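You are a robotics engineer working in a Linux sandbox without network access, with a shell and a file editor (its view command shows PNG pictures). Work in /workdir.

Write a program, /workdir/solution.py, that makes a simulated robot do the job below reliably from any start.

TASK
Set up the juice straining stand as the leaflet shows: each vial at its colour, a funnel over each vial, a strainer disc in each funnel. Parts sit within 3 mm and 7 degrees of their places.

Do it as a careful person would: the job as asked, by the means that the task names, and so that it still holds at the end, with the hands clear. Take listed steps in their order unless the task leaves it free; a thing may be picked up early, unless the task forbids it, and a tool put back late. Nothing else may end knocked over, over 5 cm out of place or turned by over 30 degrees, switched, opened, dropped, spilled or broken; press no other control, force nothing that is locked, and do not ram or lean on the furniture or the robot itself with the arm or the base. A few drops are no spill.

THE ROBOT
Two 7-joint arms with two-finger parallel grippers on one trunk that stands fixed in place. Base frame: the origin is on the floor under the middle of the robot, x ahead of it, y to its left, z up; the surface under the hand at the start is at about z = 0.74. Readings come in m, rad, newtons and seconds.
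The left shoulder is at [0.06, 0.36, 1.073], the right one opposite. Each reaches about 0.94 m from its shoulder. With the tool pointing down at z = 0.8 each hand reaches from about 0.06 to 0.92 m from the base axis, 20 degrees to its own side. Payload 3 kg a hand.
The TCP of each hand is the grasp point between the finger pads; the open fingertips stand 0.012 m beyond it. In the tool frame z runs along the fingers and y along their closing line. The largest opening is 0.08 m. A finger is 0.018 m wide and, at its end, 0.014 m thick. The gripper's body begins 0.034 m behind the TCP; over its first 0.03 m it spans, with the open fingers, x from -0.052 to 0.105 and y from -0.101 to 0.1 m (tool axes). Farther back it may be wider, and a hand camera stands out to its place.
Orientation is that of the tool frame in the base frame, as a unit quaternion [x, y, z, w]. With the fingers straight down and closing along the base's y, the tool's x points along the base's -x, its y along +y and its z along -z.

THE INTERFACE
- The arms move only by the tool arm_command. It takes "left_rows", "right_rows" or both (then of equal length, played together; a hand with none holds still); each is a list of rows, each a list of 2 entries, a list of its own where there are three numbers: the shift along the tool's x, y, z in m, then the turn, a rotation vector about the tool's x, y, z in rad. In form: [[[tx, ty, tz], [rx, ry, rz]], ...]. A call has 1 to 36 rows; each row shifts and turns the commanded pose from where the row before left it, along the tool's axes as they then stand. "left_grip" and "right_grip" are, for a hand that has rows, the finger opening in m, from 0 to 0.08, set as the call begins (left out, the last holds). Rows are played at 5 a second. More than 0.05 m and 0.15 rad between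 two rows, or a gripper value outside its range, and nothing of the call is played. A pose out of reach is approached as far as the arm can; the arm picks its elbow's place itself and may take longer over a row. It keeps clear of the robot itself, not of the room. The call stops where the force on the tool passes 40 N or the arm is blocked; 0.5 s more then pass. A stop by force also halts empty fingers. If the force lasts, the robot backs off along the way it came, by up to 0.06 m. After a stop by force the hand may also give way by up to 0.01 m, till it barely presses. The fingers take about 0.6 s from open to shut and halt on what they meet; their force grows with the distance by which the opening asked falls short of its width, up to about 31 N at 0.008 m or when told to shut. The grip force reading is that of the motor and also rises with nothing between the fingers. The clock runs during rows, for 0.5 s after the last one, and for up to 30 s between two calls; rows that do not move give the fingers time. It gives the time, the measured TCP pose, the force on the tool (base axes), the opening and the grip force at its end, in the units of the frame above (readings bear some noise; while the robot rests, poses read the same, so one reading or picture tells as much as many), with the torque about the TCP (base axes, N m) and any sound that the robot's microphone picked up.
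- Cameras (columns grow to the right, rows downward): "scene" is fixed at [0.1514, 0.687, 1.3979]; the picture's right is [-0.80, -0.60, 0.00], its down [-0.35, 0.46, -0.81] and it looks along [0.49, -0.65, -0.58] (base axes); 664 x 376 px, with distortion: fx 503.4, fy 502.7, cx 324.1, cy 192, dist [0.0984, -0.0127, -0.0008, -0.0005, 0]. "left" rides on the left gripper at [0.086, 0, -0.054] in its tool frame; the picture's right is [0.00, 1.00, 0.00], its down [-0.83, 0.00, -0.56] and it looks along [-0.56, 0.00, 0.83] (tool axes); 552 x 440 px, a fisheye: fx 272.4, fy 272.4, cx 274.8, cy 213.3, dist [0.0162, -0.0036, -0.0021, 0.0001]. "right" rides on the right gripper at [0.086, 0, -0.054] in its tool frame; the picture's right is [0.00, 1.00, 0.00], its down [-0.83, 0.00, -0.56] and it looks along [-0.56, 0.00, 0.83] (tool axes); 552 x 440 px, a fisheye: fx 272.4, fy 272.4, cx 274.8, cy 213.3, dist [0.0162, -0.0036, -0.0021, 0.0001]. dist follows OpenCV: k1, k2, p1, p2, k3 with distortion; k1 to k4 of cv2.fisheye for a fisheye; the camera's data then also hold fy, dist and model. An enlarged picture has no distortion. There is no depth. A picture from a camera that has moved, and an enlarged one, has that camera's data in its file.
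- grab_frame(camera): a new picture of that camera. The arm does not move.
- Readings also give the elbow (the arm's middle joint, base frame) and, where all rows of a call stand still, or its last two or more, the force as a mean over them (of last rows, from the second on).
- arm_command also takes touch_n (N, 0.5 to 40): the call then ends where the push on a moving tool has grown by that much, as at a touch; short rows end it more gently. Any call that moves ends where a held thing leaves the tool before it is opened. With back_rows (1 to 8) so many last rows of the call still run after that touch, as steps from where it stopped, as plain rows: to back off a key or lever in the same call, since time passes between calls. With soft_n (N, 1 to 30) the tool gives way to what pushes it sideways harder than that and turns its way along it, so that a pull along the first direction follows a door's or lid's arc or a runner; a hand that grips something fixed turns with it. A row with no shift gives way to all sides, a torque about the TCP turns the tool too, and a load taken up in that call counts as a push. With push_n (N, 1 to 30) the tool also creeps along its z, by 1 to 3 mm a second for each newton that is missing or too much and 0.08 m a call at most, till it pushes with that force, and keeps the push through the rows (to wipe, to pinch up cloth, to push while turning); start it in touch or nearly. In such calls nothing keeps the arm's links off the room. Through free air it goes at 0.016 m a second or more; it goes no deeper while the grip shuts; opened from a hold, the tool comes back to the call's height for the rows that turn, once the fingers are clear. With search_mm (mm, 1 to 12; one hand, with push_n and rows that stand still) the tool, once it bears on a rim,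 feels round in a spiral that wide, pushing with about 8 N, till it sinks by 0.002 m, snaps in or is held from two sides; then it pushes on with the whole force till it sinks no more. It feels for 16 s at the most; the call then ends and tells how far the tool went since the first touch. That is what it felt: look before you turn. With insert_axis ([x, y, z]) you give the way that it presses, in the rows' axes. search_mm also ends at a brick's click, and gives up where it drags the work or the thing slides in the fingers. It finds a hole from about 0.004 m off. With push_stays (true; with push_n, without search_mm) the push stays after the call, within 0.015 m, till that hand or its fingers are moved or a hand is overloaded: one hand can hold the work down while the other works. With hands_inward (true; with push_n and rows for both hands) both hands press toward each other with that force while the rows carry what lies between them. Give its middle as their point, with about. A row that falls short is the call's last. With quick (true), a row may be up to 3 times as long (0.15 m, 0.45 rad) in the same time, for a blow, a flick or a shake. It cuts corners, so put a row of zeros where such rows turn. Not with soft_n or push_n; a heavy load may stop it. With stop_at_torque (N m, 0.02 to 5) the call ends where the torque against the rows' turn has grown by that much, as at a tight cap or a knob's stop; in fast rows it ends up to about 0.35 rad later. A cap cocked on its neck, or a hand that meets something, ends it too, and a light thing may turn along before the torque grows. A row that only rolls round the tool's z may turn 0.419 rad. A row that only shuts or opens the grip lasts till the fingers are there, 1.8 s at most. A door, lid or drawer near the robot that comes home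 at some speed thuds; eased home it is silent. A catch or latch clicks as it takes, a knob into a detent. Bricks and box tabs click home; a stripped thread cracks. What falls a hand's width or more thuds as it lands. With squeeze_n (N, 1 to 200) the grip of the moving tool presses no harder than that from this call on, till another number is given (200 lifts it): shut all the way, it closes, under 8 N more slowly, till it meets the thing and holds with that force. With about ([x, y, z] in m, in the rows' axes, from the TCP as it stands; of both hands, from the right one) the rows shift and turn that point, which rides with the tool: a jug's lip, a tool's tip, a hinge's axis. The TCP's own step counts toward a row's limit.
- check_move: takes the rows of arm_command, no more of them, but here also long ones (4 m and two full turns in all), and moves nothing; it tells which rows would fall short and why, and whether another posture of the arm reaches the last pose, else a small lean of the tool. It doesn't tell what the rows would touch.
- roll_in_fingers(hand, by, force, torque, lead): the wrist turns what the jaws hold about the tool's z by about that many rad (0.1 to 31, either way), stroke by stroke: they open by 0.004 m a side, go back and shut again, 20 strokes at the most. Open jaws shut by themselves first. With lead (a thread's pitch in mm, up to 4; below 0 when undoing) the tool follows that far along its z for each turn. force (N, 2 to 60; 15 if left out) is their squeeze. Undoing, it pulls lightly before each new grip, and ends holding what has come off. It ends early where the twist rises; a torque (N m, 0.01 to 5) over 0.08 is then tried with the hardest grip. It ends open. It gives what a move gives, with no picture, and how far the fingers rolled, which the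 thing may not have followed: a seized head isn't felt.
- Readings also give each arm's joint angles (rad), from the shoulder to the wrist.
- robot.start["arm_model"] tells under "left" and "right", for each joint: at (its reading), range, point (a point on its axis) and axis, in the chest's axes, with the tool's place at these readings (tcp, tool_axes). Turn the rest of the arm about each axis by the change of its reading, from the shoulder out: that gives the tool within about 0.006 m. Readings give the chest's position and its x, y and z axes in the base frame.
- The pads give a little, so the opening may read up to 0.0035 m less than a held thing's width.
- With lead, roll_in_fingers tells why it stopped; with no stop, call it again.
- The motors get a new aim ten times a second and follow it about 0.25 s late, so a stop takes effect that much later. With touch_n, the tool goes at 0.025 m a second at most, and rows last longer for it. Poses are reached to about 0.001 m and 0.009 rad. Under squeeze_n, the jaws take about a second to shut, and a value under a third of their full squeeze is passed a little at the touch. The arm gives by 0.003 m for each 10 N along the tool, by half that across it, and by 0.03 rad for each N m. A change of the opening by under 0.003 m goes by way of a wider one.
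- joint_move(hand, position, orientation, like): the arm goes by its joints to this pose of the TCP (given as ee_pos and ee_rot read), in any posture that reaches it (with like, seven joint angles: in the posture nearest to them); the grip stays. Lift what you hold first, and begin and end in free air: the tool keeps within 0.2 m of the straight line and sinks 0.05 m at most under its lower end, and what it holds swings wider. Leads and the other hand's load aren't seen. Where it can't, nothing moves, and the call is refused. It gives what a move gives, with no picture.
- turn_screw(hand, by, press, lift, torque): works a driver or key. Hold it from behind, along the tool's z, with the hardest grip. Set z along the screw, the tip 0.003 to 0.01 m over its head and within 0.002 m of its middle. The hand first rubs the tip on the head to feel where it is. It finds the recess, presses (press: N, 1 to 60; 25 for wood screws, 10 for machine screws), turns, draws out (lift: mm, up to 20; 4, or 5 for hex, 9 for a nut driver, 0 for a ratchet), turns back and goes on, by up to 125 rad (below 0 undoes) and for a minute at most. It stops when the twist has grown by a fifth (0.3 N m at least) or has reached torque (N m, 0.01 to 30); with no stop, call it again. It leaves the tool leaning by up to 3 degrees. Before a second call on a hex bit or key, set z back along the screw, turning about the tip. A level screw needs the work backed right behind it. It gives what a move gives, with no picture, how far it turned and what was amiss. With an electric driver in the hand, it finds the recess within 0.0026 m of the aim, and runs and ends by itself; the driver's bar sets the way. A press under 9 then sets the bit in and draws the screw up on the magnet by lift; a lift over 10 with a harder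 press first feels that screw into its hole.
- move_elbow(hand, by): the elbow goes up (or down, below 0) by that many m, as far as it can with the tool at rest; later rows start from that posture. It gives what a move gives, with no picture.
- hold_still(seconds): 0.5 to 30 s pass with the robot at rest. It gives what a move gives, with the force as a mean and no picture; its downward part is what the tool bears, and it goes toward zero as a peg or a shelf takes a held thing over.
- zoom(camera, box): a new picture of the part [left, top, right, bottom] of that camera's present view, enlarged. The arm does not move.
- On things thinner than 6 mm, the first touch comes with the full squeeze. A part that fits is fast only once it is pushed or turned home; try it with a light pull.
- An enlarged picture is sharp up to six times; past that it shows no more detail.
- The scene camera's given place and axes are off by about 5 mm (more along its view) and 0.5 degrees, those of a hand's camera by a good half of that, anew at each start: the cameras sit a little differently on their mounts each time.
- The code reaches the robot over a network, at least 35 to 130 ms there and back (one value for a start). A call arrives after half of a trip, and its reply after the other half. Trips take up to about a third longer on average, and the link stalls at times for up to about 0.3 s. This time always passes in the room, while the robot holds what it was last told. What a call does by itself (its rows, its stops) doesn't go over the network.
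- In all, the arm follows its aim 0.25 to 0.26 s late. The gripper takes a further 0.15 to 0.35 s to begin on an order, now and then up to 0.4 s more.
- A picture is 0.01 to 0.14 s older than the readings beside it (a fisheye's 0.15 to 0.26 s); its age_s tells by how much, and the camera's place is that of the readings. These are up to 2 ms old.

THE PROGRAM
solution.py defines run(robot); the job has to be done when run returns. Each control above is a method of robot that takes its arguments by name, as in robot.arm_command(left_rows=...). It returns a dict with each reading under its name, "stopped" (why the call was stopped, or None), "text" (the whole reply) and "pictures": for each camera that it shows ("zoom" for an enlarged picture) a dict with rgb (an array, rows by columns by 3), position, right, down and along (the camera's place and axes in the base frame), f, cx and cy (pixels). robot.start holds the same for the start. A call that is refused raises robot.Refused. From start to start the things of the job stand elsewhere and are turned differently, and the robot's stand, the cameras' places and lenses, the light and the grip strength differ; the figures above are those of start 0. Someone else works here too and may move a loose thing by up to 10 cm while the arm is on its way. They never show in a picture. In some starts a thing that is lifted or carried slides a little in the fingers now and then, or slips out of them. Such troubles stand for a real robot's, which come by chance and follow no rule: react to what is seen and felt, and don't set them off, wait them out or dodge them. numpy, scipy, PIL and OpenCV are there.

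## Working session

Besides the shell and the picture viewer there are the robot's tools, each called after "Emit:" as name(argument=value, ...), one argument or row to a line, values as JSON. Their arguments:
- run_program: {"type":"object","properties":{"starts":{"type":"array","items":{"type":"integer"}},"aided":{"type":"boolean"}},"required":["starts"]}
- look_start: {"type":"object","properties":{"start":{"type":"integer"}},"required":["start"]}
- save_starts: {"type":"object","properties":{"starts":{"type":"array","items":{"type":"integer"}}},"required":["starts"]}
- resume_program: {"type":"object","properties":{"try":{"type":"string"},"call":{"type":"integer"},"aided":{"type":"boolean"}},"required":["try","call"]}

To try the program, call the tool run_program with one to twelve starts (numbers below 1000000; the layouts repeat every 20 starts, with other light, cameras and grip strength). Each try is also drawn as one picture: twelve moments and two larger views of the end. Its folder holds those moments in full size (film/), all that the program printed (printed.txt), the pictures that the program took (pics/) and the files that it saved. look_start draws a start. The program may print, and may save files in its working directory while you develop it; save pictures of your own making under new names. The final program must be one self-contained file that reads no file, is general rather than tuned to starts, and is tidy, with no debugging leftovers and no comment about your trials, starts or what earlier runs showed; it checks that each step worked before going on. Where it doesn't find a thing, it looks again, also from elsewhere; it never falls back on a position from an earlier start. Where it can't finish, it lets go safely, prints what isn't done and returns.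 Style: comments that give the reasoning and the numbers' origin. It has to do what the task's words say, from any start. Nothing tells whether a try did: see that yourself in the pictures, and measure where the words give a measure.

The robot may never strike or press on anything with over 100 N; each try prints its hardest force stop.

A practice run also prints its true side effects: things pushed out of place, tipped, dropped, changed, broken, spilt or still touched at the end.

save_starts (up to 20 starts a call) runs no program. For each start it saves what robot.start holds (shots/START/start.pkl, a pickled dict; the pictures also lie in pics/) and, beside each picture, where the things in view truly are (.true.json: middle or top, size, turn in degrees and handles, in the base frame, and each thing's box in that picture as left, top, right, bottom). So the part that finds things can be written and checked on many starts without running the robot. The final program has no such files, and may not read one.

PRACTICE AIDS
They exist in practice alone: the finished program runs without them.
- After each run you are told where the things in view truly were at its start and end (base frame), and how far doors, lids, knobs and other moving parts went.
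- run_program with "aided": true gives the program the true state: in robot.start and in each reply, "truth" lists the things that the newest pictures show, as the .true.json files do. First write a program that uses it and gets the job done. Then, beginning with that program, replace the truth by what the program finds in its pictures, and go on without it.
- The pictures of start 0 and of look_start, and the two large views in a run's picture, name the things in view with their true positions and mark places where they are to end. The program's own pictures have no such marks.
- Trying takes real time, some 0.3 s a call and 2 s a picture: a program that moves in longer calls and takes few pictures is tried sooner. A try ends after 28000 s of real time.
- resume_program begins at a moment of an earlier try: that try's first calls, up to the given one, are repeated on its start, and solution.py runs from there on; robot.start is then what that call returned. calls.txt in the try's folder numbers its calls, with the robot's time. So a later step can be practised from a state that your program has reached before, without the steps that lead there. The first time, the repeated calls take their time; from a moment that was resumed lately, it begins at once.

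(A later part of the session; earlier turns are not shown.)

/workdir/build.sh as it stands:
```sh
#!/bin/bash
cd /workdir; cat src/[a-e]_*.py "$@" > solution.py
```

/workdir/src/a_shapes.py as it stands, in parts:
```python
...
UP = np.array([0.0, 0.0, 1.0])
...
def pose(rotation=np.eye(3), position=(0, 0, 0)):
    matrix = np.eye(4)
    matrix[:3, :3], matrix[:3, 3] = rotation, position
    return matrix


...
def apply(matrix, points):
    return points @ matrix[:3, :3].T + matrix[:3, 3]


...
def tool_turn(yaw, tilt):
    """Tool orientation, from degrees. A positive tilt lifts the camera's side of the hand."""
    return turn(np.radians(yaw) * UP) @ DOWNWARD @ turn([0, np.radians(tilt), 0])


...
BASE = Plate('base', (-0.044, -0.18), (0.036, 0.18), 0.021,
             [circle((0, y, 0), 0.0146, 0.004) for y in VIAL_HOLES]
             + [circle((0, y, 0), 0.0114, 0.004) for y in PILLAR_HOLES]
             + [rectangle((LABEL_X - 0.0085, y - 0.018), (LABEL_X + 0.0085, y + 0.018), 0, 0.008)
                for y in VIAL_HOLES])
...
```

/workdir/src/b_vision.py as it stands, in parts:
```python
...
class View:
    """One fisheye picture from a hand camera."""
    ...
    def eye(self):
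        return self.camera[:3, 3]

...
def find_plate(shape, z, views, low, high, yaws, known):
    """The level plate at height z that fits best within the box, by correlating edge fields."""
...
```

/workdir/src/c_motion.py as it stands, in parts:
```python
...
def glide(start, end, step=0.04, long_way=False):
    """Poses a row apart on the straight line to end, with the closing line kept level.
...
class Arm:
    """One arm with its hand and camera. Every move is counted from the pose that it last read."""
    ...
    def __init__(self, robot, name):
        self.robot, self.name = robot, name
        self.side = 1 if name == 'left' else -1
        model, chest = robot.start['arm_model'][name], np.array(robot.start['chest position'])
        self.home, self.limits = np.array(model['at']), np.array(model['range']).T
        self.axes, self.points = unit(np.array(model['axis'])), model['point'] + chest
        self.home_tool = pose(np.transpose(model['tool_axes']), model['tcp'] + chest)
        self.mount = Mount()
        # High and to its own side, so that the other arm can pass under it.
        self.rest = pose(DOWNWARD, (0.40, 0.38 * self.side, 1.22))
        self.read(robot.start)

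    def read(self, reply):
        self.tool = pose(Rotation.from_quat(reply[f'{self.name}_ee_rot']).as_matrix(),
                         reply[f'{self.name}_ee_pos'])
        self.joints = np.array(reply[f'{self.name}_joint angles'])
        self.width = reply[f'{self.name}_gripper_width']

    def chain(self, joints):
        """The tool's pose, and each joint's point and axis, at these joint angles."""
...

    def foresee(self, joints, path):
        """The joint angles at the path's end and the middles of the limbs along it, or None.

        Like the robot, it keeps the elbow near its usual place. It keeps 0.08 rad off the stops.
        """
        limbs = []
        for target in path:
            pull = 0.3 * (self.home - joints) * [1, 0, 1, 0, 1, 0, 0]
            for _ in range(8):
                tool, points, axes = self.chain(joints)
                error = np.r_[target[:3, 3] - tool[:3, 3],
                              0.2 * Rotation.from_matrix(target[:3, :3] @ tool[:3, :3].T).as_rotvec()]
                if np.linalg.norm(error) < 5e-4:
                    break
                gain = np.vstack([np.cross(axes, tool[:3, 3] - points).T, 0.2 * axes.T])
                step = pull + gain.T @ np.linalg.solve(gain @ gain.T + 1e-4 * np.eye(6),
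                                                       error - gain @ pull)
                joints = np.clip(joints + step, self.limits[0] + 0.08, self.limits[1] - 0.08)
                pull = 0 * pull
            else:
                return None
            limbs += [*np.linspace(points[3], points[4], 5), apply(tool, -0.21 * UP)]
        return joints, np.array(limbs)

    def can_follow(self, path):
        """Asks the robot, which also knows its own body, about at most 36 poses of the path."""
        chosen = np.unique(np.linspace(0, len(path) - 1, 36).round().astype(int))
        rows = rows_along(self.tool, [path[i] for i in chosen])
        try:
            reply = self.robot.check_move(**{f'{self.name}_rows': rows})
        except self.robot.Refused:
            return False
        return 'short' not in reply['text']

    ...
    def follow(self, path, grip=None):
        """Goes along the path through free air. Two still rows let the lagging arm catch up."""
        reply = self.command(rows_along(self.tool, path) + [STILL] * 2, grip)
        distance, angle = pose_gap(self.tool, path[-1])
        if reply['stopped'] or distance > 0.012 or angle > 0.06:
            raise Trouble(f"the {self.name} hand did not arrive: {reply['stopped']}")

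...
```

```bash
cd /workdir
python - <<'E'
s=open('src/c_motion.py').read()
a=s.index('    def foresee'); b=s.index('    def can_follow')
s=s[:a]+'''    def foresee(self, joints, path):
        """The joint angles at the path's end and the middles of the limbs along it, or None.

        Like the robot, it moves the joints as little as it can. It keeps 0.06 rad off the stops.
        """
        limbs = []
        for target in path:
            for _ in range(8):
                tool, points, axes = self.chain(joints)
                twist = Rotation.from_matrix(target[:3, :3] @ tool[:3, :3].T).as_rotvec()
                error = np.r_[target[:3, 3] - tool[:3, 3], 0.2 * twist]
                if np.linalg.norm(error) < 5e-4:
                    break
                gain = np.vstack([np.cross(axes, tool[:3, 3] - points).T, 0.2 * axes.T])
                joints = joints + gain.T @ np.linalg.solve(gain @ gain.T + 1e-4 * np.eye(6), error)
            else:
                return None
            if np.any(joints < self.limits[0] + 0.06) or np.any(joints > self.limits[1] - 0.06):
                return None
            limbs += [*np.linspace(points[3], points[4], 5), apply(tool, -0.21 * UP)]
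        return joints, np.array(limbs)

'''+s[b:]
s=s.replace("(0.40, 0.38 * self.side, 1.22)","(0.50, 0.42 * self.side, 1.20)")
open('src/c_motion.py','w').write(s)
E
cat > src/dev_survey.py <<'E'

import pickle
def run(robot):
    np.set_printoptions(precision=3, suppress=True, linewidth=200)
    arms = [Arm(robot, 'left'), Arm(robot, 'right')]
    log = [(a.name, robot.start['pictures'][a.name]) for a in arms]
    views = [View(robot.start['pictures'][a.name], a.mount, a.width) for a in arms]
    base, score = find_plate(BASE, .761, views, (.3, -.3), (.9, .4), np.arange(-40, 41, 2), [])
    bx, by, _ = base.middle
    arms[1].follow(glide(arms[1].tool, arms[1].rest))
    for arm in arms:
        s = arm.side
        for dx, dy, z, yaw, tilt in ((0, .16, .95, -70, 10), (-.06, .04, .95, 0, 20), (-.06, .36, .95, 0, 25), (.04, .38, .95, 0, 0), (.03, .25, .95, 70, 10)):
            path = glide(arm.tool, pose(tool_turn(s * yaw, tilt), (max(bx + dx, .40), by + s * dy, z)))
            try: arm.follow(path)
            except Trouble as t: print(t)
            log.append((arm.name, robot.grab_frame(camera=arm.name)['pictures'][arm.name]))
        if TEST:
            print(arm.joints, arm.tool[:3,3])
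            if s > 0: r = robot.move_elbow(hand=arm.name, by=0.1)
            else:
                like = arm.joints.copy(); like[0] += like[2]; like[2] = 0; like[4] = 0
                r = robot.joint_move(hand=arm.name, position=arm.tool[:3,3].tolist(), orientation=Rotation.from_matrix(arm.tool[:3,:3]).as_quat().tolist(), like=like.tolist())
            arm.read(r); print(arm.joints, arm.tool[:3,3], r['time_s'], r['stopped'], r['text'][-150:].replace('\n','|'))
        arm.follow(glide(arm.tool, arm.rest))
    pickle.dump(log, open('log.pkl', 'wb'))
TEST=True
E
./build.sh src/dev_survey.py
```

```text
(no output)
```

Emit:
run_program(
  starts=[20,21],
)

```text
start 20: the program ran to its end; ended at 41 s after 25 calls; force stops 0; side effects: none; picture: runs/009_start20/film.png
truly, at the start (base frame, m): pillar middle [0.596, 0.239, 0.786], turned -103.0 degrees; pillar middle [0.653, 0.388, 0.786], turned -118.0 degrees; bridge bar middle [0.842, 0.195, 0.746], turned -89.0 degrees; red vial middle [0.72, 0.383, 0.771], turned -176.0 degrees; filter funnel middle [0.713, -0.162, 0.761], turned 13.0 degrees; strainer disc middle [0.603, -0.134, 0.762], turned -91.0 degrees; yellow vial middle [0.696, 0.309, 0.771], turned -106.0 degrees; filter funnel middle [0.71, -0.27, 0.778], turned -90.0 degrees; strainer disc middle [0.539, -0.138, 0.762], turned -89.0 degrees; green vial middle [0.757, 0.45, 0.771], turned -66.0 degrees; filter funnel middle [0.74, -0.38, 0.768], turned 29.0 degrees; strainer disc middle [0.657, -0.44, 0.762], turned -2.0 degrees; blue vial middle [0.647, 0.261, 0.771], turned -93.0 degrees; filter funnel middle [0.77, -0.242, 0.778], turned -90.0 degrees; strainer disc middle [0.618, -0.205, 0.762], turned -41.0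 degrees; purple vial middle [0.925, 0.346, 0.771], turned 89.0 degrees
truly, at the end (base frame, m): pillar middle [0.596, 0.239, 0.786], turned -103.0 degrees; pillar middle [0.653, 0.388, 0.786], turned -118.0 degrees; bridge bar middle [0.842, 0.195, 0.746], turned -89.0 degrees; red vial middle [0.72, 0.383, 0.771], turned -176.0 degrees; filter funnel middle [0.713, -0.162, 0.761], turned 13.0 degrees; strainer disc middle [0.603, -0.134, 0.762], turned -91.0 degrees; yellow vial middle [0.696, 0.309, 0.771], turned -106.0 degrees; filter funnel middle [0.71, -0.27, 0.778], turned -90.0 degrees; strainer disc middle [0.539, -0.138, 0.762], turned -89.0 degrees; green vial middle [0.757, 0.45, 0.771], turned -66.0 degrees; filter funnel middle [0.74, -0.38, 0.768], turned 29.0 degrees; strainer disc middle [0.657, -0.44, 0.762], turned -2.0 degrees; blue vial middle [0.647, 0.261, 0.771], turned -93.0 degrees; filter funnel middle [0.77, -0.242, 0.778], turned -90.0 degrees; strainer disc middle [0.618, -0.205, 0.762], turned -41.0 degrees; purple vial middle [0.925, 0.346, 0.771], turned 89.0 degrees
[ 0.183  0.567 -0.161  1.576  0.291  1.07   1.115] [0.741 0.298 0.95 ]
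[ 0.183  0.567 -0.161  1.576  0.291  1.07   1.115] [0.741 0.298 0.95 ] 18.8 None 4, -0.108]|right_elbow: [0.0187, -0.366, 1.3992]|chest position: [0.0, 0.0001, 1.0731]|chest axes: [[1.0, 0.0, 0.0], [0.0, 1.0, 0.0], [0.0, 0.0, 1.0]]
[ 0.316  0.607 -0.159  1.513  0.298  1.075  1.257] [ 0.742 -0.202  0.95 ]
[0.075 0.606 0.143 1.518 0.098 1.051 1.368] [ 0.742 -0.202  0.95 ] 38.0 None 1, 1.368]|right_elbow: [0.3062, -0.3321, 1.2867]|chest position: [0.0, 0.0001, 1.0731]|chest axes: [[1.0, 0.0, 0.0], [0.0, 1.0, 0.0], [0.0, 0.0, 1.0]]

start 21: the program ran to its end; ended at 39 s after 25 calls; force stops 0; side effects: none; picture: runs/009_start21/film.png
truly, at the start (base frame, m): pillar middle [0.359, 0.229, 0.786], turned -104.0 degrees; pillar middle [0.264, 0.326, 0.786], turned -76.0 degrees; bridge bar middle [0.268, -0.012, 0.746], turned -95.0 degrees; red vial middle [0.412, 0.353, 0.771], turned 89.0 degrees; filter funnel middle [0.41, -0.264, 0.778], turned -90.0 degrees; strainer disc middle [0.351, -0.231, 0.762], turned -120.0 degrees; yellow vial middle [0.47, 0.25, 0.771], turned -77.0 degrees; filter funnel middle [0.41, -0.32, 0.778], turned -90.0 degrees; strainer disc middle [0.305, -0.309, 0.762], turned -77.0 degrees; green vial middle [0.465, 0.41, 0.771], turned 145.0 degrees; filter funnel middle [0.392, -0.427, 0.768], turned 117.0 degrees; strainer disc middle [0.327, -0.394, 0.762], turned -97.0 degrees; blue vial middle [0.424, 0.282, 0.771], turned 93.0 degrees; filter funnel middle [0.597, -0.335, 0.768], turned 9.0 degrees; strainer disc middle [0.245, -0.308, 0.762], turned -75.0 degrees; purple vial middle [0.553, 0.269, 0.771], turned 105.0 degrees
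truly, at the end (base frame, m): pillar middle [0.359, 0.229, 0.786], turned -104.0 degrees; pillar middle [0.264, 0.326, 0.786], turned -76.0 degrees; bridge bar middle [0.268, -0.012, 0.746], turned -95.0 degrees; red vial middle [0.412, 0.353, 0.771], turned 89.0 degrees; filter funnel middle [0.41, -0.264, 0.778], turned -90.0 degrees; strainer disc middle [0.351, -0.231, 0.762], turned -120.0 degrees; yellow vial middle [0.47, 0.25, 0.771], turned -77.0 degrees; filter funnel middle [0.41, -0.32, 0.778], turned -90.0 degrees; strainer disc middle [0.305, -0.309, 0.762], turned -77.0 degrees; green vial middle [0.465, 0.41, 0.771], turned 145.0 degrees; filter funnel middle [0.392, -0.427, 0.768], turned 117.0 degrees; strainer disc middle [0.327, -0.394, 0.762], turned -97.0 degrees; blue vial middle [0.424, 0.282, 0.771], turned 93.0 degrees; filter funnel middle [0.597, -0.335, 0.768], turned 9.0 degrees; strainer disc middle [0.245, -0.308, 0.762], turned -75.0 degrees; purple vial middle [0.553, 0.269, 0.771], turned 105.0 degrees
[ 0.08  -0.225  0.187  2.665  0.319  0.735  1.237] [0.446 0.238 0.95 ]
[ 0.08  -0.223  0.185  2.665  0.319  0.735  1.236] [0.446 0.238 0.95 ] 18.0 None 384, -0.101]|right_elbow: [0.0224, -0.3664, 1.3958]|chest position: [0.0, -0.0, 1.073]|chest axes: [[1.0, 0.0, 0.0], [0.0, 1.0, 0.0], [0.0, 0.0, 1.0]]
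[ 0.065 -0.232  0.141  2.672  0.3    0.75   1.196] [ 0.446 -0.262  0.949]
[ 0.379 -0.236 -0.183  2.677  0.192  0.735  1.274] [ 0.446 -0.262  0.949] 36.3 None lbow: [0.0704, -0.3704, 1.3973]|chest position: [-0.0001, 0.0002, 1.073]|chest axes: [[1.0, 0.0, 0.0001], [0.0, 1.0, -0.0002], [-0.0001, 0.0002, 1.0]]
```

```bash
cd /workdir; sed -i 's/^TEST=True/TEST=False/' src/dev_survey.py; ./build.sh src/dev_survey.py
```

```text
(no output)
```

Emit:
run_program(
  starts=[22,23,24,25,26,27,28,29,30,31,32,33],
)

```text
start 22: the program ran to its end; ended at 38 s after 23 calls; force stops 0; side effects: none; picture: runs/010_start22/film.png
truly, at the start (base frame, m): pillar middle [0.449, 0.362, 0.786], turned -105.0 degrees; pillar middle [0.434, 0.413, 0.786], turned -96.0 degrees; bridge bar middle [0.437, 0.133, 0.746], turned -87.0 degrees; red vial middle [0.547, 0.448, 0.771], turned -78.0 degrees; filter funnel middle [0.56, -0.164, 0.778], turned -90.0 degrees; strainer disc middle [0.455, -0.106, 0.762], turned -96.0 degrees; yellow vial middle [0.708, 0.304, 0.771], turned 132.0 degrees; filter funnel middle [0.56, -0.22, 0.778], turned -90.0 degrees; strainer disc middle [0.505, -0.119, 0.762], turned -90.0 degrees; green vial middle [0.535, 0.508, 0.771], turned -84.0 degrees; filter funnel middle [0.55, -0.349, 0.758], turned -101.0 degrees; strainer disc middle [0.511, -0.413, 0.762], turned 110.0 degrees; blue vial middle [0.559, 0.323, 0.771], turned 37.0 degrees; filter funnel middle [0.705, -0.231, 0.768], turned 70.0 degrees; strainer disc middle [0.392, -0.116, 0.762], turned 31.0 degrees; purple vial middle [0.73, 0.44, 0.771], turned -95.0 degrees
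truly, at the end (base frame, m): pillar middle [0.449, 0.362, 0.786], turned -105.0 degrees; pillar middle [0.434, 0.413, 0.786], turned -96.0 degrees; bridge bar middle [0.437, 0.133, 0.746], turned -87.0 degrees; red vial middle [0.547, 0.448, 0.771], turned -78.0 degrees; filter funnel middle [0.56, -0.164, 0.778], turned -90.0 degrees; strainer disc middle [0.455, -0.106, 0.762], turned -96.0 degrees; yellow vial middle [0.708, 0.304, 0.771], turned 132.0 degrees; filter funnel middle [0.56, -0.22, 0.778], turned -90.0 degrees; strainer disc middle [0.505, -0.119, 0.762], turned -90.0 degrees; green vial middle [0.535, 0.508, 0.771], turned -84.0 degrees; filter funnel middle [0.55, -0.349, 0.758], turned -101.0 degrees; strainer disc middle [0.511, -0.413, 0.762], turned 110.0 degrees; blue vial middle [0.559, 0.323, 0.771], turned 37.0 degrees; filter funnel middle [0.705, -0.231, 0.768], turned 70.0 degrees; strainer disc middle [0.392, -0.116, 0.762], turned 31.0 degrees; purple vial middle [0.73, 0.44, 0.771], turned -95.0 degrees

start 23: the program ran to its end; ended at 39 s after 23 calls; force stops 0; side effects: none; picture: runs/010_start23/film.png
truly, at the start (base frame, m): pillar middle [0.507, 0.237, 0.786], turned -59.0 degrees; pillar middle [0.529, 0.342, 0.786], turned -63.0 degrees; bridge bar middle [0.485, 0.002, 0.746], turned 77.0 degrees; red vial middle [0.5, 0.292, 0.771], turned -33.0 degrees; filter funnel middle [0.61, -0.264, 0.778], turned -90.0 degrees; strainer disc middle [0.501, -0.208, 0.762], turned 94.0 degrees; yellow vial middle [0.65, 0.233, 0.771], turned 18.0 degrees; filter funnel middle [0.61, -0.32, 0.778], turned -90.0 degrees; strainer disc middle [0.529, -0.27, 0.762], turned -112.0 degrees; green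 vial middle [0.593, 0.371, 0.771], turned 56.0 degrees; filter funnel middle [0.652, -0.471, 0.761], turned -160.0 degrees; strainer disc middle [0.471, -0.49, 0.762], turned 158.0 degrees; blue vial middle [0.651, 0.311, 0.771], turned 133.0 degrees; filter funnel middle [0.67, -0.292, 0.778], turned -90.0 degrees; strainer disc middle [0.522, -0.329, 0.762], turned -74.0 degrees; purple vial middle [0.78, 0.297, 0.771], turned -112.0 degrees
truly, at the end (base frame, m): pillar middle [0.507, 0.237, 0.786], turned -59.0 degrees; pillar middle [0.529, 0.342, 0.786], turned -63.0 degrees; bridge bar middle [0.485, 0.002, 0.746], turned 77.0 degrees; red vial middle [0.5, 0.292, 0.771], turned -33.0 degrees; filter funnel middle [0.61, -0.264, 0.778], turned -90.0 degrees; strainer disc middle [0.501, -0.208, 0.762], turned 94.0 degrees; yellow vial middle [0.65, 0.233, 0.771], turned 18.0 degrees; filter funnel middle [0.61, -0.32, 0.778], turned -90.0 degrees; strainer disc middle [0.529, -0.27, 0.762], turned -112.0 degrees; green vial middle [0.593, 0.371, 0.771], turned 56.0 degrees; filter funnel middle [0.652, -0.471, 0.761], turned -160.0 degrees; strainer disc middle [0.471, -0.49, 0.762], turned 158.0 degrees; blue vial middle [0.651, 0.311, 0.771], turned 133.0 degrees; filter funnel middle [0.67, -0.292, 0.778], turned -90.0 degrees; strainer disc middle [0.522, -0.329, 0.762], turned -74.0 degrees; purple vial middle [0.78, 0.297, 0.771], turned -112.0 degrees

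start 24: the program ran to its end; ended at 37 s after 23 calls; force stops 0; side effects: none; picture: runs/010_start24/film.png
truly, at the start (base frame, m): pillar middle [0.496, 0.279, 0.786], turned -63.0 degrees; pillar middle [0.542, 0.282, 0.786], turned -67.0 degrees; bridge bar middle [0.472, 0.071, 0.746], turned -93.0 degrees; red vial middle [0.54, 0.351, 0.771], turned 169.0 degrees; filter funnel middle [0.61, -0.214, 0.778], turned -90.0 degrees; strainer disc middle [0.505, -0.159, 0.762], turned -137.0 degrees; yellow vial middle [0.748, 0.205, 0.771], turned 70.0 degrees; filter funnel middle [0.61, -0.27, 0.778], turned -90.0 degrees; strainer disc middle [0.538, -0.287, 0.762], turned 62.0 degrees; green vial middle [0.673, 0.445, 0.771], turned -166.0 degrees; filter funnel middle [0.608, -0.378, 0.768], turned 132.0 degrees; strainer disc middle [0.482, -0.374, 0.762], turned -41.0 degrees; blue vial middle [0.611, 0.299, 0.771], turned -93.0 degrees; filter funnel middle [0.67, -0.242, 0.778], turned -90.0 degrees; strainer disc middle [0.504, -0.228, 0.762], turned -82.0 degrees; purple vial middle [0.71, 0.316, 0.771], turned 78.0 degrees
truly, at the end (base frame, m): pillar middle [0.496, 0.279, 0.786], turned -63.0 degrees; pillar middle [0.542, 0.282, 0.786], turned -67.0 degrees; bridge bar middle [0.472, 0.071, 0.746], turned -93.0 degrees; red vial middle [0.54, 0.351, 0.771], turned 169.0 degrees; filter funnel middle [0.61, -0.214, 0.778], turned -90.0 degrees; strainer disc middle [0.505, -0.159, 0.762], turned -137.0 degrees; yellow vial middle [0.748, 0.205, 0.771], turned 70.0 degrees; filter funnel middle [0.61, -0.27, 0.778], turned -90.0 degrees; strainer disc middle [0.538, -0.287, 0.762], turned 62.0 degrees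; green vial middle [0.673, 0.445, 0.771], turned -166.0 degrees; filter funnel middle [0.608, -0.378, 0.768], turned 132.0 degrees; strainer disc middle [0.482, -0.374, 0.762], turned -41.0 degrees; blue vial middle [0.611, 0.299, 0.771], turned -93.0 degrees; filter funnel middle [0.67, -0.242, 0.778], turned -90.0 degrees; strainer disc middle [0.504, -0.228, 0.762], turned -82.0 degrees; purple vial middle [0.71, 0.316, 0.771], turned 78.0 degrees

start 25: the program ran to its end; ended at 37 s after 23 calls; force stops 0; side effects: none; picture: runs/010_start25/film.png
truly, at the start (base frame, m): pillar middle [0.46, 0.305, 0.786], turned -96.0 degrees; pillar middle [0.39, 0.342, 0.786], turned -96.0 degrees; bridge bar middle [0.422, 0.084, 0.746], turned 77.0 degrees; red vial middle [0.67, 0.412, 0.771], turned 157.0 degrees; filter funnel middle [0.56, -0.214, 0.778], turned -90.0 degrees; strainer disc middle [0.456, -0.134, 0.762], turned -56.0 degrees; yellow vial middle [0.639, 0.25, 0.771], turned 61.0 degrees; filter funnel middle [0.56, -0.27, 0.778], turned -90.0 degrees; strainer disc middle [0.481, -0.228, 0.762], turned 138.0 degrees; green vial middle [0.499, 0.359, 0.771], turned 73.0 degrees; filter funnel middle [0.613, -0.384, 0.768], turned 42.0 degrees; strainer disc middle [0.501, -0.301, 0.762], turned -67.0 degrees; blue vial middle [0.575, 0.279, 0.771], turned -59.0 degrees; filter funnel middle [0.709, -0.16, 0.768], turned -78.0 degrees; strainer disc middle [0.399, -0.202, 0.762], turned 136.0 degrees; purple vial middle [0.706, 0.245, 0.771], turned 35.0 degrees
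truly, at the end (base frame, m): pillar middle [0.46, 0.305, 0.786], turned -96.0 degrees; pillar middle [0.39, 0.342, 0.786], turned -96.0 degrees; bridge bar middle [0.422, 0.084, 0.746], turned 77.0 degrees; red vial middle [0.67, 0.412, 0.771], turned 157.0 degrees; filter funnel middle [0.56, -0.214, 0.778], turned -90.0 degrees; strainer disc middle [0.456, -0.134, 0.762], turned -56.0 degrees; yellow vial middle [0.639, 0.25, 0.771], turned 61.0 degrees; filter funnel middle [0.56, -0.27, 0.778], turned -90.0 degrees; strainer disc middle [0.481, -0.228, 0.762], turned 138.0 degrees; green vial middle [0.499, 0.359, 0.771], turned 73.0 degrees; filter funnel middle [0.613, -0.384, 0.768], turned 42.0 degrees; strainer disc middle [0.501, -0.301, 0.762], turned -67.0 degrees; blue vial middle [0.575, 0.279, 0.771], turned -59.0 degrees; filter funnel middle [0.709, -0.16, 0.768], turned -78.0 degrees; strainer disc middle [0.399, -0.202, 0.762], turned 136.0 degrees; purple vial middle [0.706, 0.245, 0.771], turned 35.0 degrees

start 26: the program ran to its end; ended at 39 s after 23 calls; force stops 0; side effects: none; picture: runs/010_start26/film.png
truly, at the start (base frame, m): pillar middle [0.439, 0.294, 0.786], turned -92.0 degrees; pillar middle [0.441, 0.38, 0.786], turned -102.0 degrees; bridge bar middle [0.436, 0.08, 0.746], turned -97.0 degrees; red vial middle [0.643, 0.251, 0.771], turned 0.0 degrees; filter funnel middle [0.56, -0.214, 0.778], turned -90.0 degrees; strainer disc middle [0.492, -0.182, 0.762], turned -43.0 degrees; yellow vial middle [0.569, 0.289, 0.771], turned -90.0 degrees; filter funnel middle [0.56, -0.27, 0.778], turned -90.0 degrees; strainer disc middle [0.503, -0.251, 0.762], turned -76.0 degrees; green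 vial middle [0.548, 0.356, 0.771], turned -56.0 degrees; filter funnel middle [0.575, -0.387, 0.768], turned 120.0 degrees; strainer disc middle [0.464, -0.308, 0.762], turned -91.0 degrees; blue vial middle [0.498, 0.293, 0.771], turned -131.0 degrees; filter funnel middle [0.726, -0.193, 0.768], turned -177.0 degrees; strainer disc middle [0.402, -0.135, 0.762], turned 86.0 degrees; purple vial middle [0.639, 0.423, 0.771], turned 40.0 degrees
truly, at the end (base frame, m): pillar middle [0.439, 0.294, 0.786], turned -92.0 degrees; pillar middle [0.441, 0.38, 0.786], turned -102.0 degrees; bridge bar middle [0.436, 0.08, 0.746], turned -97.0 degrees; red vial middle [0.643, 0.251, 0.771], turned 0.0 degrees; filter funnel middle [0.56, -0.214, 0.778], turned -90.0 degrees; strainer disc middle [0.492, -0.182, 0.762], turned -43.0 degrees; yellow vial middle [0.569, 0.289, 0.771], turned -90.0 degrees; filter funnel middle [0.56, -0.27, 0.778], turned -90.0 degrees; strainer disc middle [0.503, -0.251, 0.762], turned -76.0 degrees; green vial middle [0.548, 0.356, 0.771], turned -56.0 degrees; filter funnel middle [0.575, -0.387, 0.768], turned 120.0 degrees; strainer disc middle [0.464, -0.308, 0.762], turned -91.0 degrees; blue vial middle [0.498, 0.293, 0.771], turned -131.0 degrees; filter funnel middle [0.726, -0.193, 0.768], turned -177.0 degrees; strainer disc middle [0.402, -0.135, 0.762], turned 86.0 degrees; purple vial middle [0.639, 0.423, 0.771], turned 40.0 degrees

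start 27: the program ran to its end; ended at 39 s after 23 calls; force stops 0; side effects: none; picture: runs/010_start27/film.png
truly, at the start (base frame, m): pillar middle [0.537, 0.395, 0.786], turned -111.0 degrees; pillar middle [0.47, 0.351, 0.786], turned -70.0 degrees; bridge bar middle [0.501, 0.107, 0.746], turned -88.0 degrees; red vial middle [0.722, 0.506, 0.771], turned 168.0 degrees; filter funnel middle [0.61, -0.164, 0.778], turned -90.0 degrees; strainer disc middle [0.521, -0.143, 0.762], turned -93.0 degrees; yellow vial middle [0.672, 0.327, 0.771], turned -82.0 degrees; filter funnel middle [0.61, -0.22, 0.778], turned -90.0 degrees; strainer disc middle [0.537, -0.252, 0.762], turned -109.0 degrees; green vial middle [0.506, 0.447, 0.771], turned 81.0 degrees; filter funnel middle [0.61, -0.276, 0.778], turned -90.0 degrees; strainer disc middle [0.497, -0.393, 0.762], turned -144.0 degrees; blue vial middle [0.586, 0.371, 0.771], turned 128.0 degrees; filter funnel middle [0.67, -0.192, 0.778], turned -90.0 degrees; strainer disc middle [0.451, -0.226, 0.762], turned 125.0 degrees; purple vial middle [0.668, 0.468, 0.771], turned -46.0 degrees
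truly, at the end (base frame, m): pillar middle [0.537, 0.395, 0.786], turned -111.0 degrees; pillar middle [0.47, 0.351, 0.786], turned -70.0 degrees; bridge bar middle [0.501, 0.107, 0.746], turned -88.0 degrees; red vial middle [0.722, 0.506, 0.771], turned 168.0 degrees; filter funnel middle [0.61, -0.164, 0.778], turned -90.0 degrees; strainer disc middle [0.521, -0.143, 0.762], turned -93.0 degrees; yellow vial middle [0.672, 0.327, 0.771], turned -82.0 degrees; filter funnel middle [0.61, -0.22, 0.778], turned -90.0 degrees; strainer disc middle [0.537, -0.252, 0.762], turned -109.0 degrees; green vial middle [0.506, 0.447, 0.771], turned 81.0 degrees; filter funnel middle [0.61, -0.276, 0.778], turned -90.0 degrees; strainer disc middle [0.497, -0.393, 0.762], turned -144.0 degrees; blue vial middle [0.586, 0.371, 0.771], turned 128.0 degrees; filter funnel middle [0.67, -0.192, 0.778], turned -90.0 degrees; strainer disc middle [0.451, -0.226, 0.762], turned 125.0 degrees; purple vial middle [0.668, 0.468, 0.771], turned -46.0 degrees

start 28: the program ran to its end; ended at 38 s after 23 calls; force stops 0; side effects: none; picture: runs/010_start28/film.png
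truly, at the start (base frame, m): pillar middle [0.402, 0.282, 0.786], turned -63.0 degrees; pillar middle [0.451, 0.405, 0.786], turned -61.0 degrees; bridge bar middle [0.443, 0.054, 0.746], turned -99.0 degrees; red vial middle [0.62, 0.291, 0.771], turned -7.0 degrees; filter funnel middle [0.56, -0.214, 0.778], turned -90.0 degrees; strainer disc middle [0.489, -0.182, 0.762], turned -65.0 degrees; yellow vial middle [0.607, 0.343, 0.771], turned 8.0 degrees; filter funnel middle [0.56, -0.27, 0.778], turned -90.0 degrees; strainer disc middle [0.447, -0.279, 0.762], turned -152.0 degrees; green vial middle [0.684, 0.421, 0.771], turned 44.0 degrees; filter funnel middle [0.619, -0.435, 0.768], turned 50.0 degrees; strainer disc middle [0.446, -0.381, 0.762], turned -31.0 degrees; blue vial middle [0.479, 0.323, 0.771], turned -15.0 degrees; filter funnel middle [0.684, -0.246, 0.768], turned -108.0 degrees; strainer disc middle [0.426, -0.159, 0.762], turned 29.0 degrees; purple vial middle [0.664, 0.23, 0.771], turned 156.0 degrees
truly, at the end (base frame, m): pillar middle [0.402, 0.282, 0.786], turned -63.0 degrees; pillar middle [0.451, 0.405, 0.786], turned -61.0 degrees; bridge bar middle [0.443, 0.054, 0.746], turned -99.0 degrees; red vial middle [0.62, 0.291, 0.771], turned -7.0 degrees; filter funnel middle [0.56, -0.214, 0.778], turned -90.0 degrees; strainer disc middle [0.489, -0.182, 0.762], turned -65.0 degrees; yellow vial middle [0.607, 0.343, 0.771], turned 8.0 degrees; filter funnel middle [0.56, -0.27, 0.778], turned -90.0 degrees; strainer disc middle [0.447, -0.279, 0.762], turned -152.0 degrees; green vial middle [0.684, 0.421, 0.771], turned 44.0 degrees; filter funnel middle [0.619, -0.435, 0.768], turned 50.0 degrees; strainer disc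 middle [0.446, -0.381, 0.762], turned -31.0 degrees; blue vial middle [0.479, 0.323, 0.771], turned -15.0 degrees; filter funnel middle [0.684, -0.246, 0.768], turned -108.0 degrees; strainer disc middle [0.426, -0.159, 0.762], turned 29.0 degrees; purple vial middle [0.664, 0.23, 0.771], turned 156.0 degrees

start 29: the program ran to its end; ended at 38 s after 23 calls; force stops 0; side effects: none; picture: runs/010_start29/film.png
truly, at the start (base frame, m): pillar middle [0.484, 0.305, 0.786], turned -102.0 degrees; pillar middle [0.526, 0.409, 0.786], turned -121.0 degrees; bridge bar middle [0.473, 0.071, 0.746], turned -84.0 degrees; red vial middle [0.626, 0.286, 0.771], turned -97.0 degrees; filter funnel middle [0.61, -0.214, 0.778], turned -90.0 degrees; strainer disc middle [0.518, -0.181, 0.762], turned -89.0 degrees; yellow vial middle [0.728, 0.183, 0.771], turned 115.0 degrees; filter funnel middle [0.61, -0.27, 0.778], turned -90.0 degrees; strainer disc middle [0.549, -0.257, 0.762], turned -99.0 degrees; green vial middle [0.456, 0.415, 0.771], turned -40.0 degrees; filter funnel middle [0.621, -0.42, 0.768], turned -105.0 degrees; strainer disc middle [0.51, -0.404, 0.762], turned 146.0 degrees; blue vial middle [0.561, 0.293, 0.771], turned 14.0 degrees; filter funnel middle [0.67, -0.242, 0.778], turned -90.0 degrees; strainer disc middle [0.464, -0.189, 0.762], turned 81.0 degrees; purple vial middle [0.691, 0.449, 0.771], turned -174.0 degrees
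truly, at the end (base frame, m): pillar middle [0.484, 0.305, 0.786], turned -102.0 degrees; pillar middle [0.526, 0.409, 0.786], turned -121.0 degrees; bridge bar middle [0.473, 0.071, 0.746], turned -84.0 degrees; red vial middle [0.626, 0.286, 0.771], turned -97.0 degrees; filter funnel middle [0.61, -0.214, 0.778], turned -90.0 degrees; strainer disc middle [0.518, -0.181, 0.762], turned -89.0 degrees; yellow vial middle [0.728, 0.183, 0.771], turned 115.0 degrees; filter funnel middle [0.61, -0.27, 0.778], turned -90.0 degrees; strainer disc middle [0.549, -0.257, 0.762], turned -99.0 degrees; green vial middle [0.456, 0.415, 0.771], turned -40.0 degrees; filter funnel middle [0.621, -0.42, 0.768], turned -105.0 degrees; strainer disc middle [0.51, -0.404, 0.762], turned 146.0 degrees; blue vial middle [0.561, 0.293, 0.771], turned 14.0 degrees; filter funnel middle [0.67, -0.242, 0.778], turned -90.0 degrees; strainer disc middle [0.464, -0.189, 0.762], turned 81.0 degrees; purple vial middle [0.691, 0.449, 0.771], turned -174.0 degrees

start 30: the program ran to its end; ended at 38 s after 23 calls; force stops 0; side effects: none; picture: runs/010_start30/film.png
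truly, at the start (base frame, m): pillar middle [0.612, 0.395, 0.786], turned -116.0 degrees; pillar middle [0.656, 0.35, 0.786], turned -76.0 degrees; bridge bar middle [0.54, 0.113, 0.746], turned -90.0 degrees; red vial middle [0.521, 0.468, 0.771], turned -151.0 degrees; filter funnel middle [0.66, -0.164, 0.778], turned -90.0 degrees; strainer disc middle [0.579, -0.142, 0.762], turned 160.0 degrees; yellow vial middle [0.736, 0.315, 0.771], turned 105.0 degrees; filter funnel middle [0.66, -0.22, 0.778], turned -90.0 degrees; strainer disc middle [0.555, -0.236, 0.762], turned -60.0 degrees; green vial middle [0.576, 0.455, 0.771], turned 43.0 degrees; filter funnel middle [0.66, -0.276, 0.778], turned -90.0 degrees; strainer disc middle [0.663, -0.402, 0.762], turned -140.0 degrees; blue vial middle [0.586, 0.322, 0.771], turned -157.0 degrees; filter funnel middle [0.851, -0.094, 0.768], turned 133.0 degrees; strainer disc middle [0.492, -0.236, 0.762], turned 22.0 degrees; purple vial middle [0.66, 0.466, 0.771], turned -135.0 degrees
truly, at the end (base frame, m): pillar middle [0.612, 0.395, 0.786], turned -116.0 degrees; pillar middle [0.656, 0.35, 0.786], turned -76.0 degrees; bridge bar middle [0.54, 0.113, 0.746], turned -90.0 degrees; red vial middle [0.521, 0.468, 0.771], turned -151.0 degrees; filter funnel middle [0.66, -0.164, 0.778], turned -90.0 degrees; strainer disc middle [0.579, -0.142, 0.762], turned 160.0 degrees; yellow vial middle [0.736, 0.315, 0.771], turned 105.0 degrees; filter funnel middle [0.66, -0.22, 0.778], turned -90.0 degrees; strainer disc middle [0.555, -0.236, 0.762], turned -60.0 degrees; green vial middle [0.576, 0.455, 0.771], turned 43.0 degrees; filter funnel middle [0.66, -0.276, 0.778], turned -90.0 degrees; strainer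 disc middle [0.663, -0.402, 0.762], turned -140.0 degrees; blue vial middle [0.586, 0.322, 0.771], turned -157.0 degrees; filter funnel middle [0.851, -0.094, 0.768], turned 133.0 degrees; strainer disc middle [0.492, -0.236, 0.762], turned 22.0 degrees; purple vial middle [0.66, 0.466, 0.771], turned -135.0 degrees

start 31: the program ran to its end; ended at 38 s after 23 calls; force stops 0; side effects: none; picture: runs/010_start31/film.png
truly, at the start (base frame, m): pillar middle [0.649, 0.261, 0.786], turned -93.0 degrees; pillar middle [0.485, 0.315, 0.786], turned -92.0 degrees; bridge bar middle [0.511, 0.079, 0.746], turned -91.0 degrees; red vial middle [0.611, 0.326, 0.771], turned 11.0 degrees; filter funnel middle [0.66, -0.214, 0.778], turned -90.0 degrees; strainer disc middle [0.566, -0.192, 0.762], turned 150.0 degrees; yellow vial middle [0.759, 0.252, 0.771], turned -25.0 degrees; filter funnel middle [0.66, -0.27, 0.778], turned -90.0 degrees; strainer disc middle [0.6, -0.275, 0.762], turned 31.0 degrees; green vial middle [0.563, 0.402, 0.771], turned -21.0 degrees; filter funnel middle [0.629, -0.402, 0.768], turned 54.0 degrees; strainer disc middle [0.552, -0.4, 0.762], turned 178.0 degrees; blue vial middle [0.689, 0.36, 0.771], turned 72.0 degrees; filter funnel middle [0.821, -0.273, 0.768], turned 20.0 degrees; strainer disc middle [0.533, -0.129, 0.762], turned 174.0 degrees; purple vial middle [0.648, 0.416, 0.771], turned 120.0 degrees
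truly, at the end (base frame, m): pillar middle [0.649, 0.261, 0.786], turned -93.0 degrees; pillar middle [0.485, 0.315, 0.786], turned -92.0 degrees; bridge bar middle [0.511, 0.079, 0.746], turned -91.0 degrees; red vial middle [0.611, 0.326, 0.771], turned 11.0 degrees; filter funnel middle [0.66, -0.214, 0.778], turned -90.0 degrees; strainer disc middle [0.566, -0.192, 0.762], turned 150.0 degrees; yellow vial middle [0.759, 0.252, 0.771], turned -25.0 degrees; filter funnel middle [0.66, -0.27, 0.778], turned -90.0 degrees; strainer disc middle [0.6, -0.275, 0.762], turned 31.0 degrees; green vial middle [0.563, 0.402, 0.771], turned -21.0 degrees; filter funnel middle [0.629, -0.402, 0.768], turned 54.0 degrees; strainer disc middle [0.552, -0.4, 0.762], turned 178.0 degrees; blue vial middle [0.689, 0.36, 0.771], turned 72.0 degrees; filter funnel middle [0.821, -0.273, 0.768], turned 20.0 degrees; strainer disc middle [0.533, -0.129, 0.762], turned 174.0 degrees; purple vial middle [0.648, 0.416, 0.771], turned 120.0 degrees

start 32: the program ran to its end; ended at 38 s after 23 calls; force stops 0; side effects: none; picture: runs/010_start32/film.png
truly, at the start (base frame, m): pillar middle [0.516, 0.292, 0.786], turned -77.0 degrees; pillar middle [0.444, 0.34, 0.786], turned -56.0 degrees; bridge bar middle [0.467, 0.045, 0.746], turned -95.0 degrees; red vial middle [0.6, 0.377, 0.771], turned 24.0 degrees; filter funnel middle [0.61, -0.214, 0.778], turned -90.0 degrees; strainer disc middle [0.555, -0.195, 0.762], turned -96.0 degrees; yellow vial middle [0.724, 0.223, 0.771], turned 8.0 degrees; filter funnel middle [0.61, -0.27, 0.778], turned -90.0 degrees; strainer disc middle [0.552, -0.28, 0.762], turned -70.0 degrees; green vial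 middle [0.548, 0.48, 0.771], turned -17.0 degrees; filter funnel middle [0.61, -0.326, 0.778], turned -90.0 degrees; strainer disc middle [0.457, -0.349, 0.762], turned 50.0 degrees; blue vial middle [0.693, 0.27, 0.771], turned 177.0 degrees; filter funnel middle [0.801, -0.216, 0.768], turned -124.0 degrees; strainer disc middle [0.451, -0.213, 0.762], turned 112.0 degrees; purple vial middle [0.58, 0.31, 0.771], turned 142.0 degrees
truly, at the end (base frame, m): pillar middle [0.516, 0.292, 0.786], turned -77.0 degrees; pillar middle [0.444, 0.34, 0.786], turned -56.0 degrees; bridge bar middle [0.467, 0.045, 0.746], turned -95.0 degrees; red vial middle [0.6, 0.377, 0.771], turned 24.0 degrees; filter funnel middle [0.61, -0.214, 0.778], turned -90.0 degrees; strainer disc middle [0.555, -0.195, 0.762], turned -96.0 degrees; yellow vial middle [0.724, 0.223, 0.771], turned 8.0 degrees; filter funnel middle [0.61, -0.27, 0.778], turned -90.0 degrees; strainer disc middle [0.552, -0.28, 0.762], turned -70.0 degrees; green vial middle [0.548, 0.48, 0.771], turned -17.0 degrees; filter funnel middle [0.61, -0.326, 0.778], turned -90.0 degrees; strainer disc middle [0.457, -0.349, 0.762], turned 50.0 degrees; blue vial middle [0.693, 0.27, 0.771], turned 177.0 degrees; filter funnel middle [0.801, -0.216, 0.768], turned -124.0 degrees; strainer disc middle [0.451, -0.213, 0.762], turned 112.0 degrees; purple vial middle [0.58, 0.31, 0.771], turned 142.0 degrees

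start 33: the program ran to its end; ended at 37 s after 23 calls; force stops 0; side effects: none; picture: runs/010_start33/film.png
truly, at the start (base frame, m): pillar middle [0.572, 0.217, 0.786], turned -73.0 degrees; pillar middle [0.497, 0.354, 0.786], turned -98.0 degrees; bridge bar middle [0.77, 0.162, 0.746], turned -92.0 degrees; red vial middle [0.624, 0.385, 0.771], turned -157.0 degrees; filter funnel middle [0.656, -0.162, 0.761], turned 6.0 degrees; strainer disc middle [0.549, -0.084, 0.762], turned 96.0 degrees; yellow vial middle [0.689, 0.28, 0.771], turned -117.0 degrees; filter funnel middle [0.66, -0.27, 0.778], turned -90.0 degrees; strainer disc middle [0.518, -0.145, 0.762], turned -98.0 degrees; green vial middle [0.678, 0.568, 0.771], turned 33.0 degrees; filter funnel middle [0.706, -0.406, 0.768], turned 92.0 degrees; strainer disc middle [0.604, -0.363, 0.762], turned 37.0 degrees; blue vial middle [0.514, 0.283, 0.771], turned 143.0 degrees; filter funnel middle [0.773, -0.204, 0.757], turned -88.0 degrees; strainer disc middle [0.542, -0.234, 0.762], turned -86.0 degrees; purple vial middle [0.678, 0.344, 0.771], turned -177.0 degrees
truly, at the end (base frame, m): pillar middle [0.572, 0.217, 0.786], turned -73.0 degrees; pillar middle [0.497, 0.354, 0.786], turned -98.0 degrees; bridge bar middle [0.77, 0.162, 0.746], turned -92.0 degrees; red vial middle [0.624, 0.385, 0.771], turned -157.0 degrees; filter funnel middle [0.656, -0.162, 0.761], turned 6.0 degrees; strainer disc middle [0.549, -0.084, 0.762], turned 96.0 degrees; yellow vial middle [0.689, 0.28, 0.771], turned -117.0 degrees; filter funnel middle [0.66, -0.27, 0.778], turned -90.0 degrees; strainer disc middle [0.518, -0.145, 0.762], turned -98.0 degrees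; green vial middle [0.678, 0.568, 0.771], turned 33.0 degrees; filter funnel middle [0.706, -0.406, 0.768], turned 92.0 degrees; strainer disc middle [0.604, -0.363, 0.762], turned 37.0 degrees; blue vial middle [0.514, 0.283, 0.771], turned 143.0 degrees; filter funnel middle [0.773, -0.204, 0.757], turned -88.0 degrees; strainer disc middle [0.542, -0.234, 0.762], turned -86.0 degrees; purple vial middle [0.678, 0.344, 0.771], turned -177.0 degrees
```

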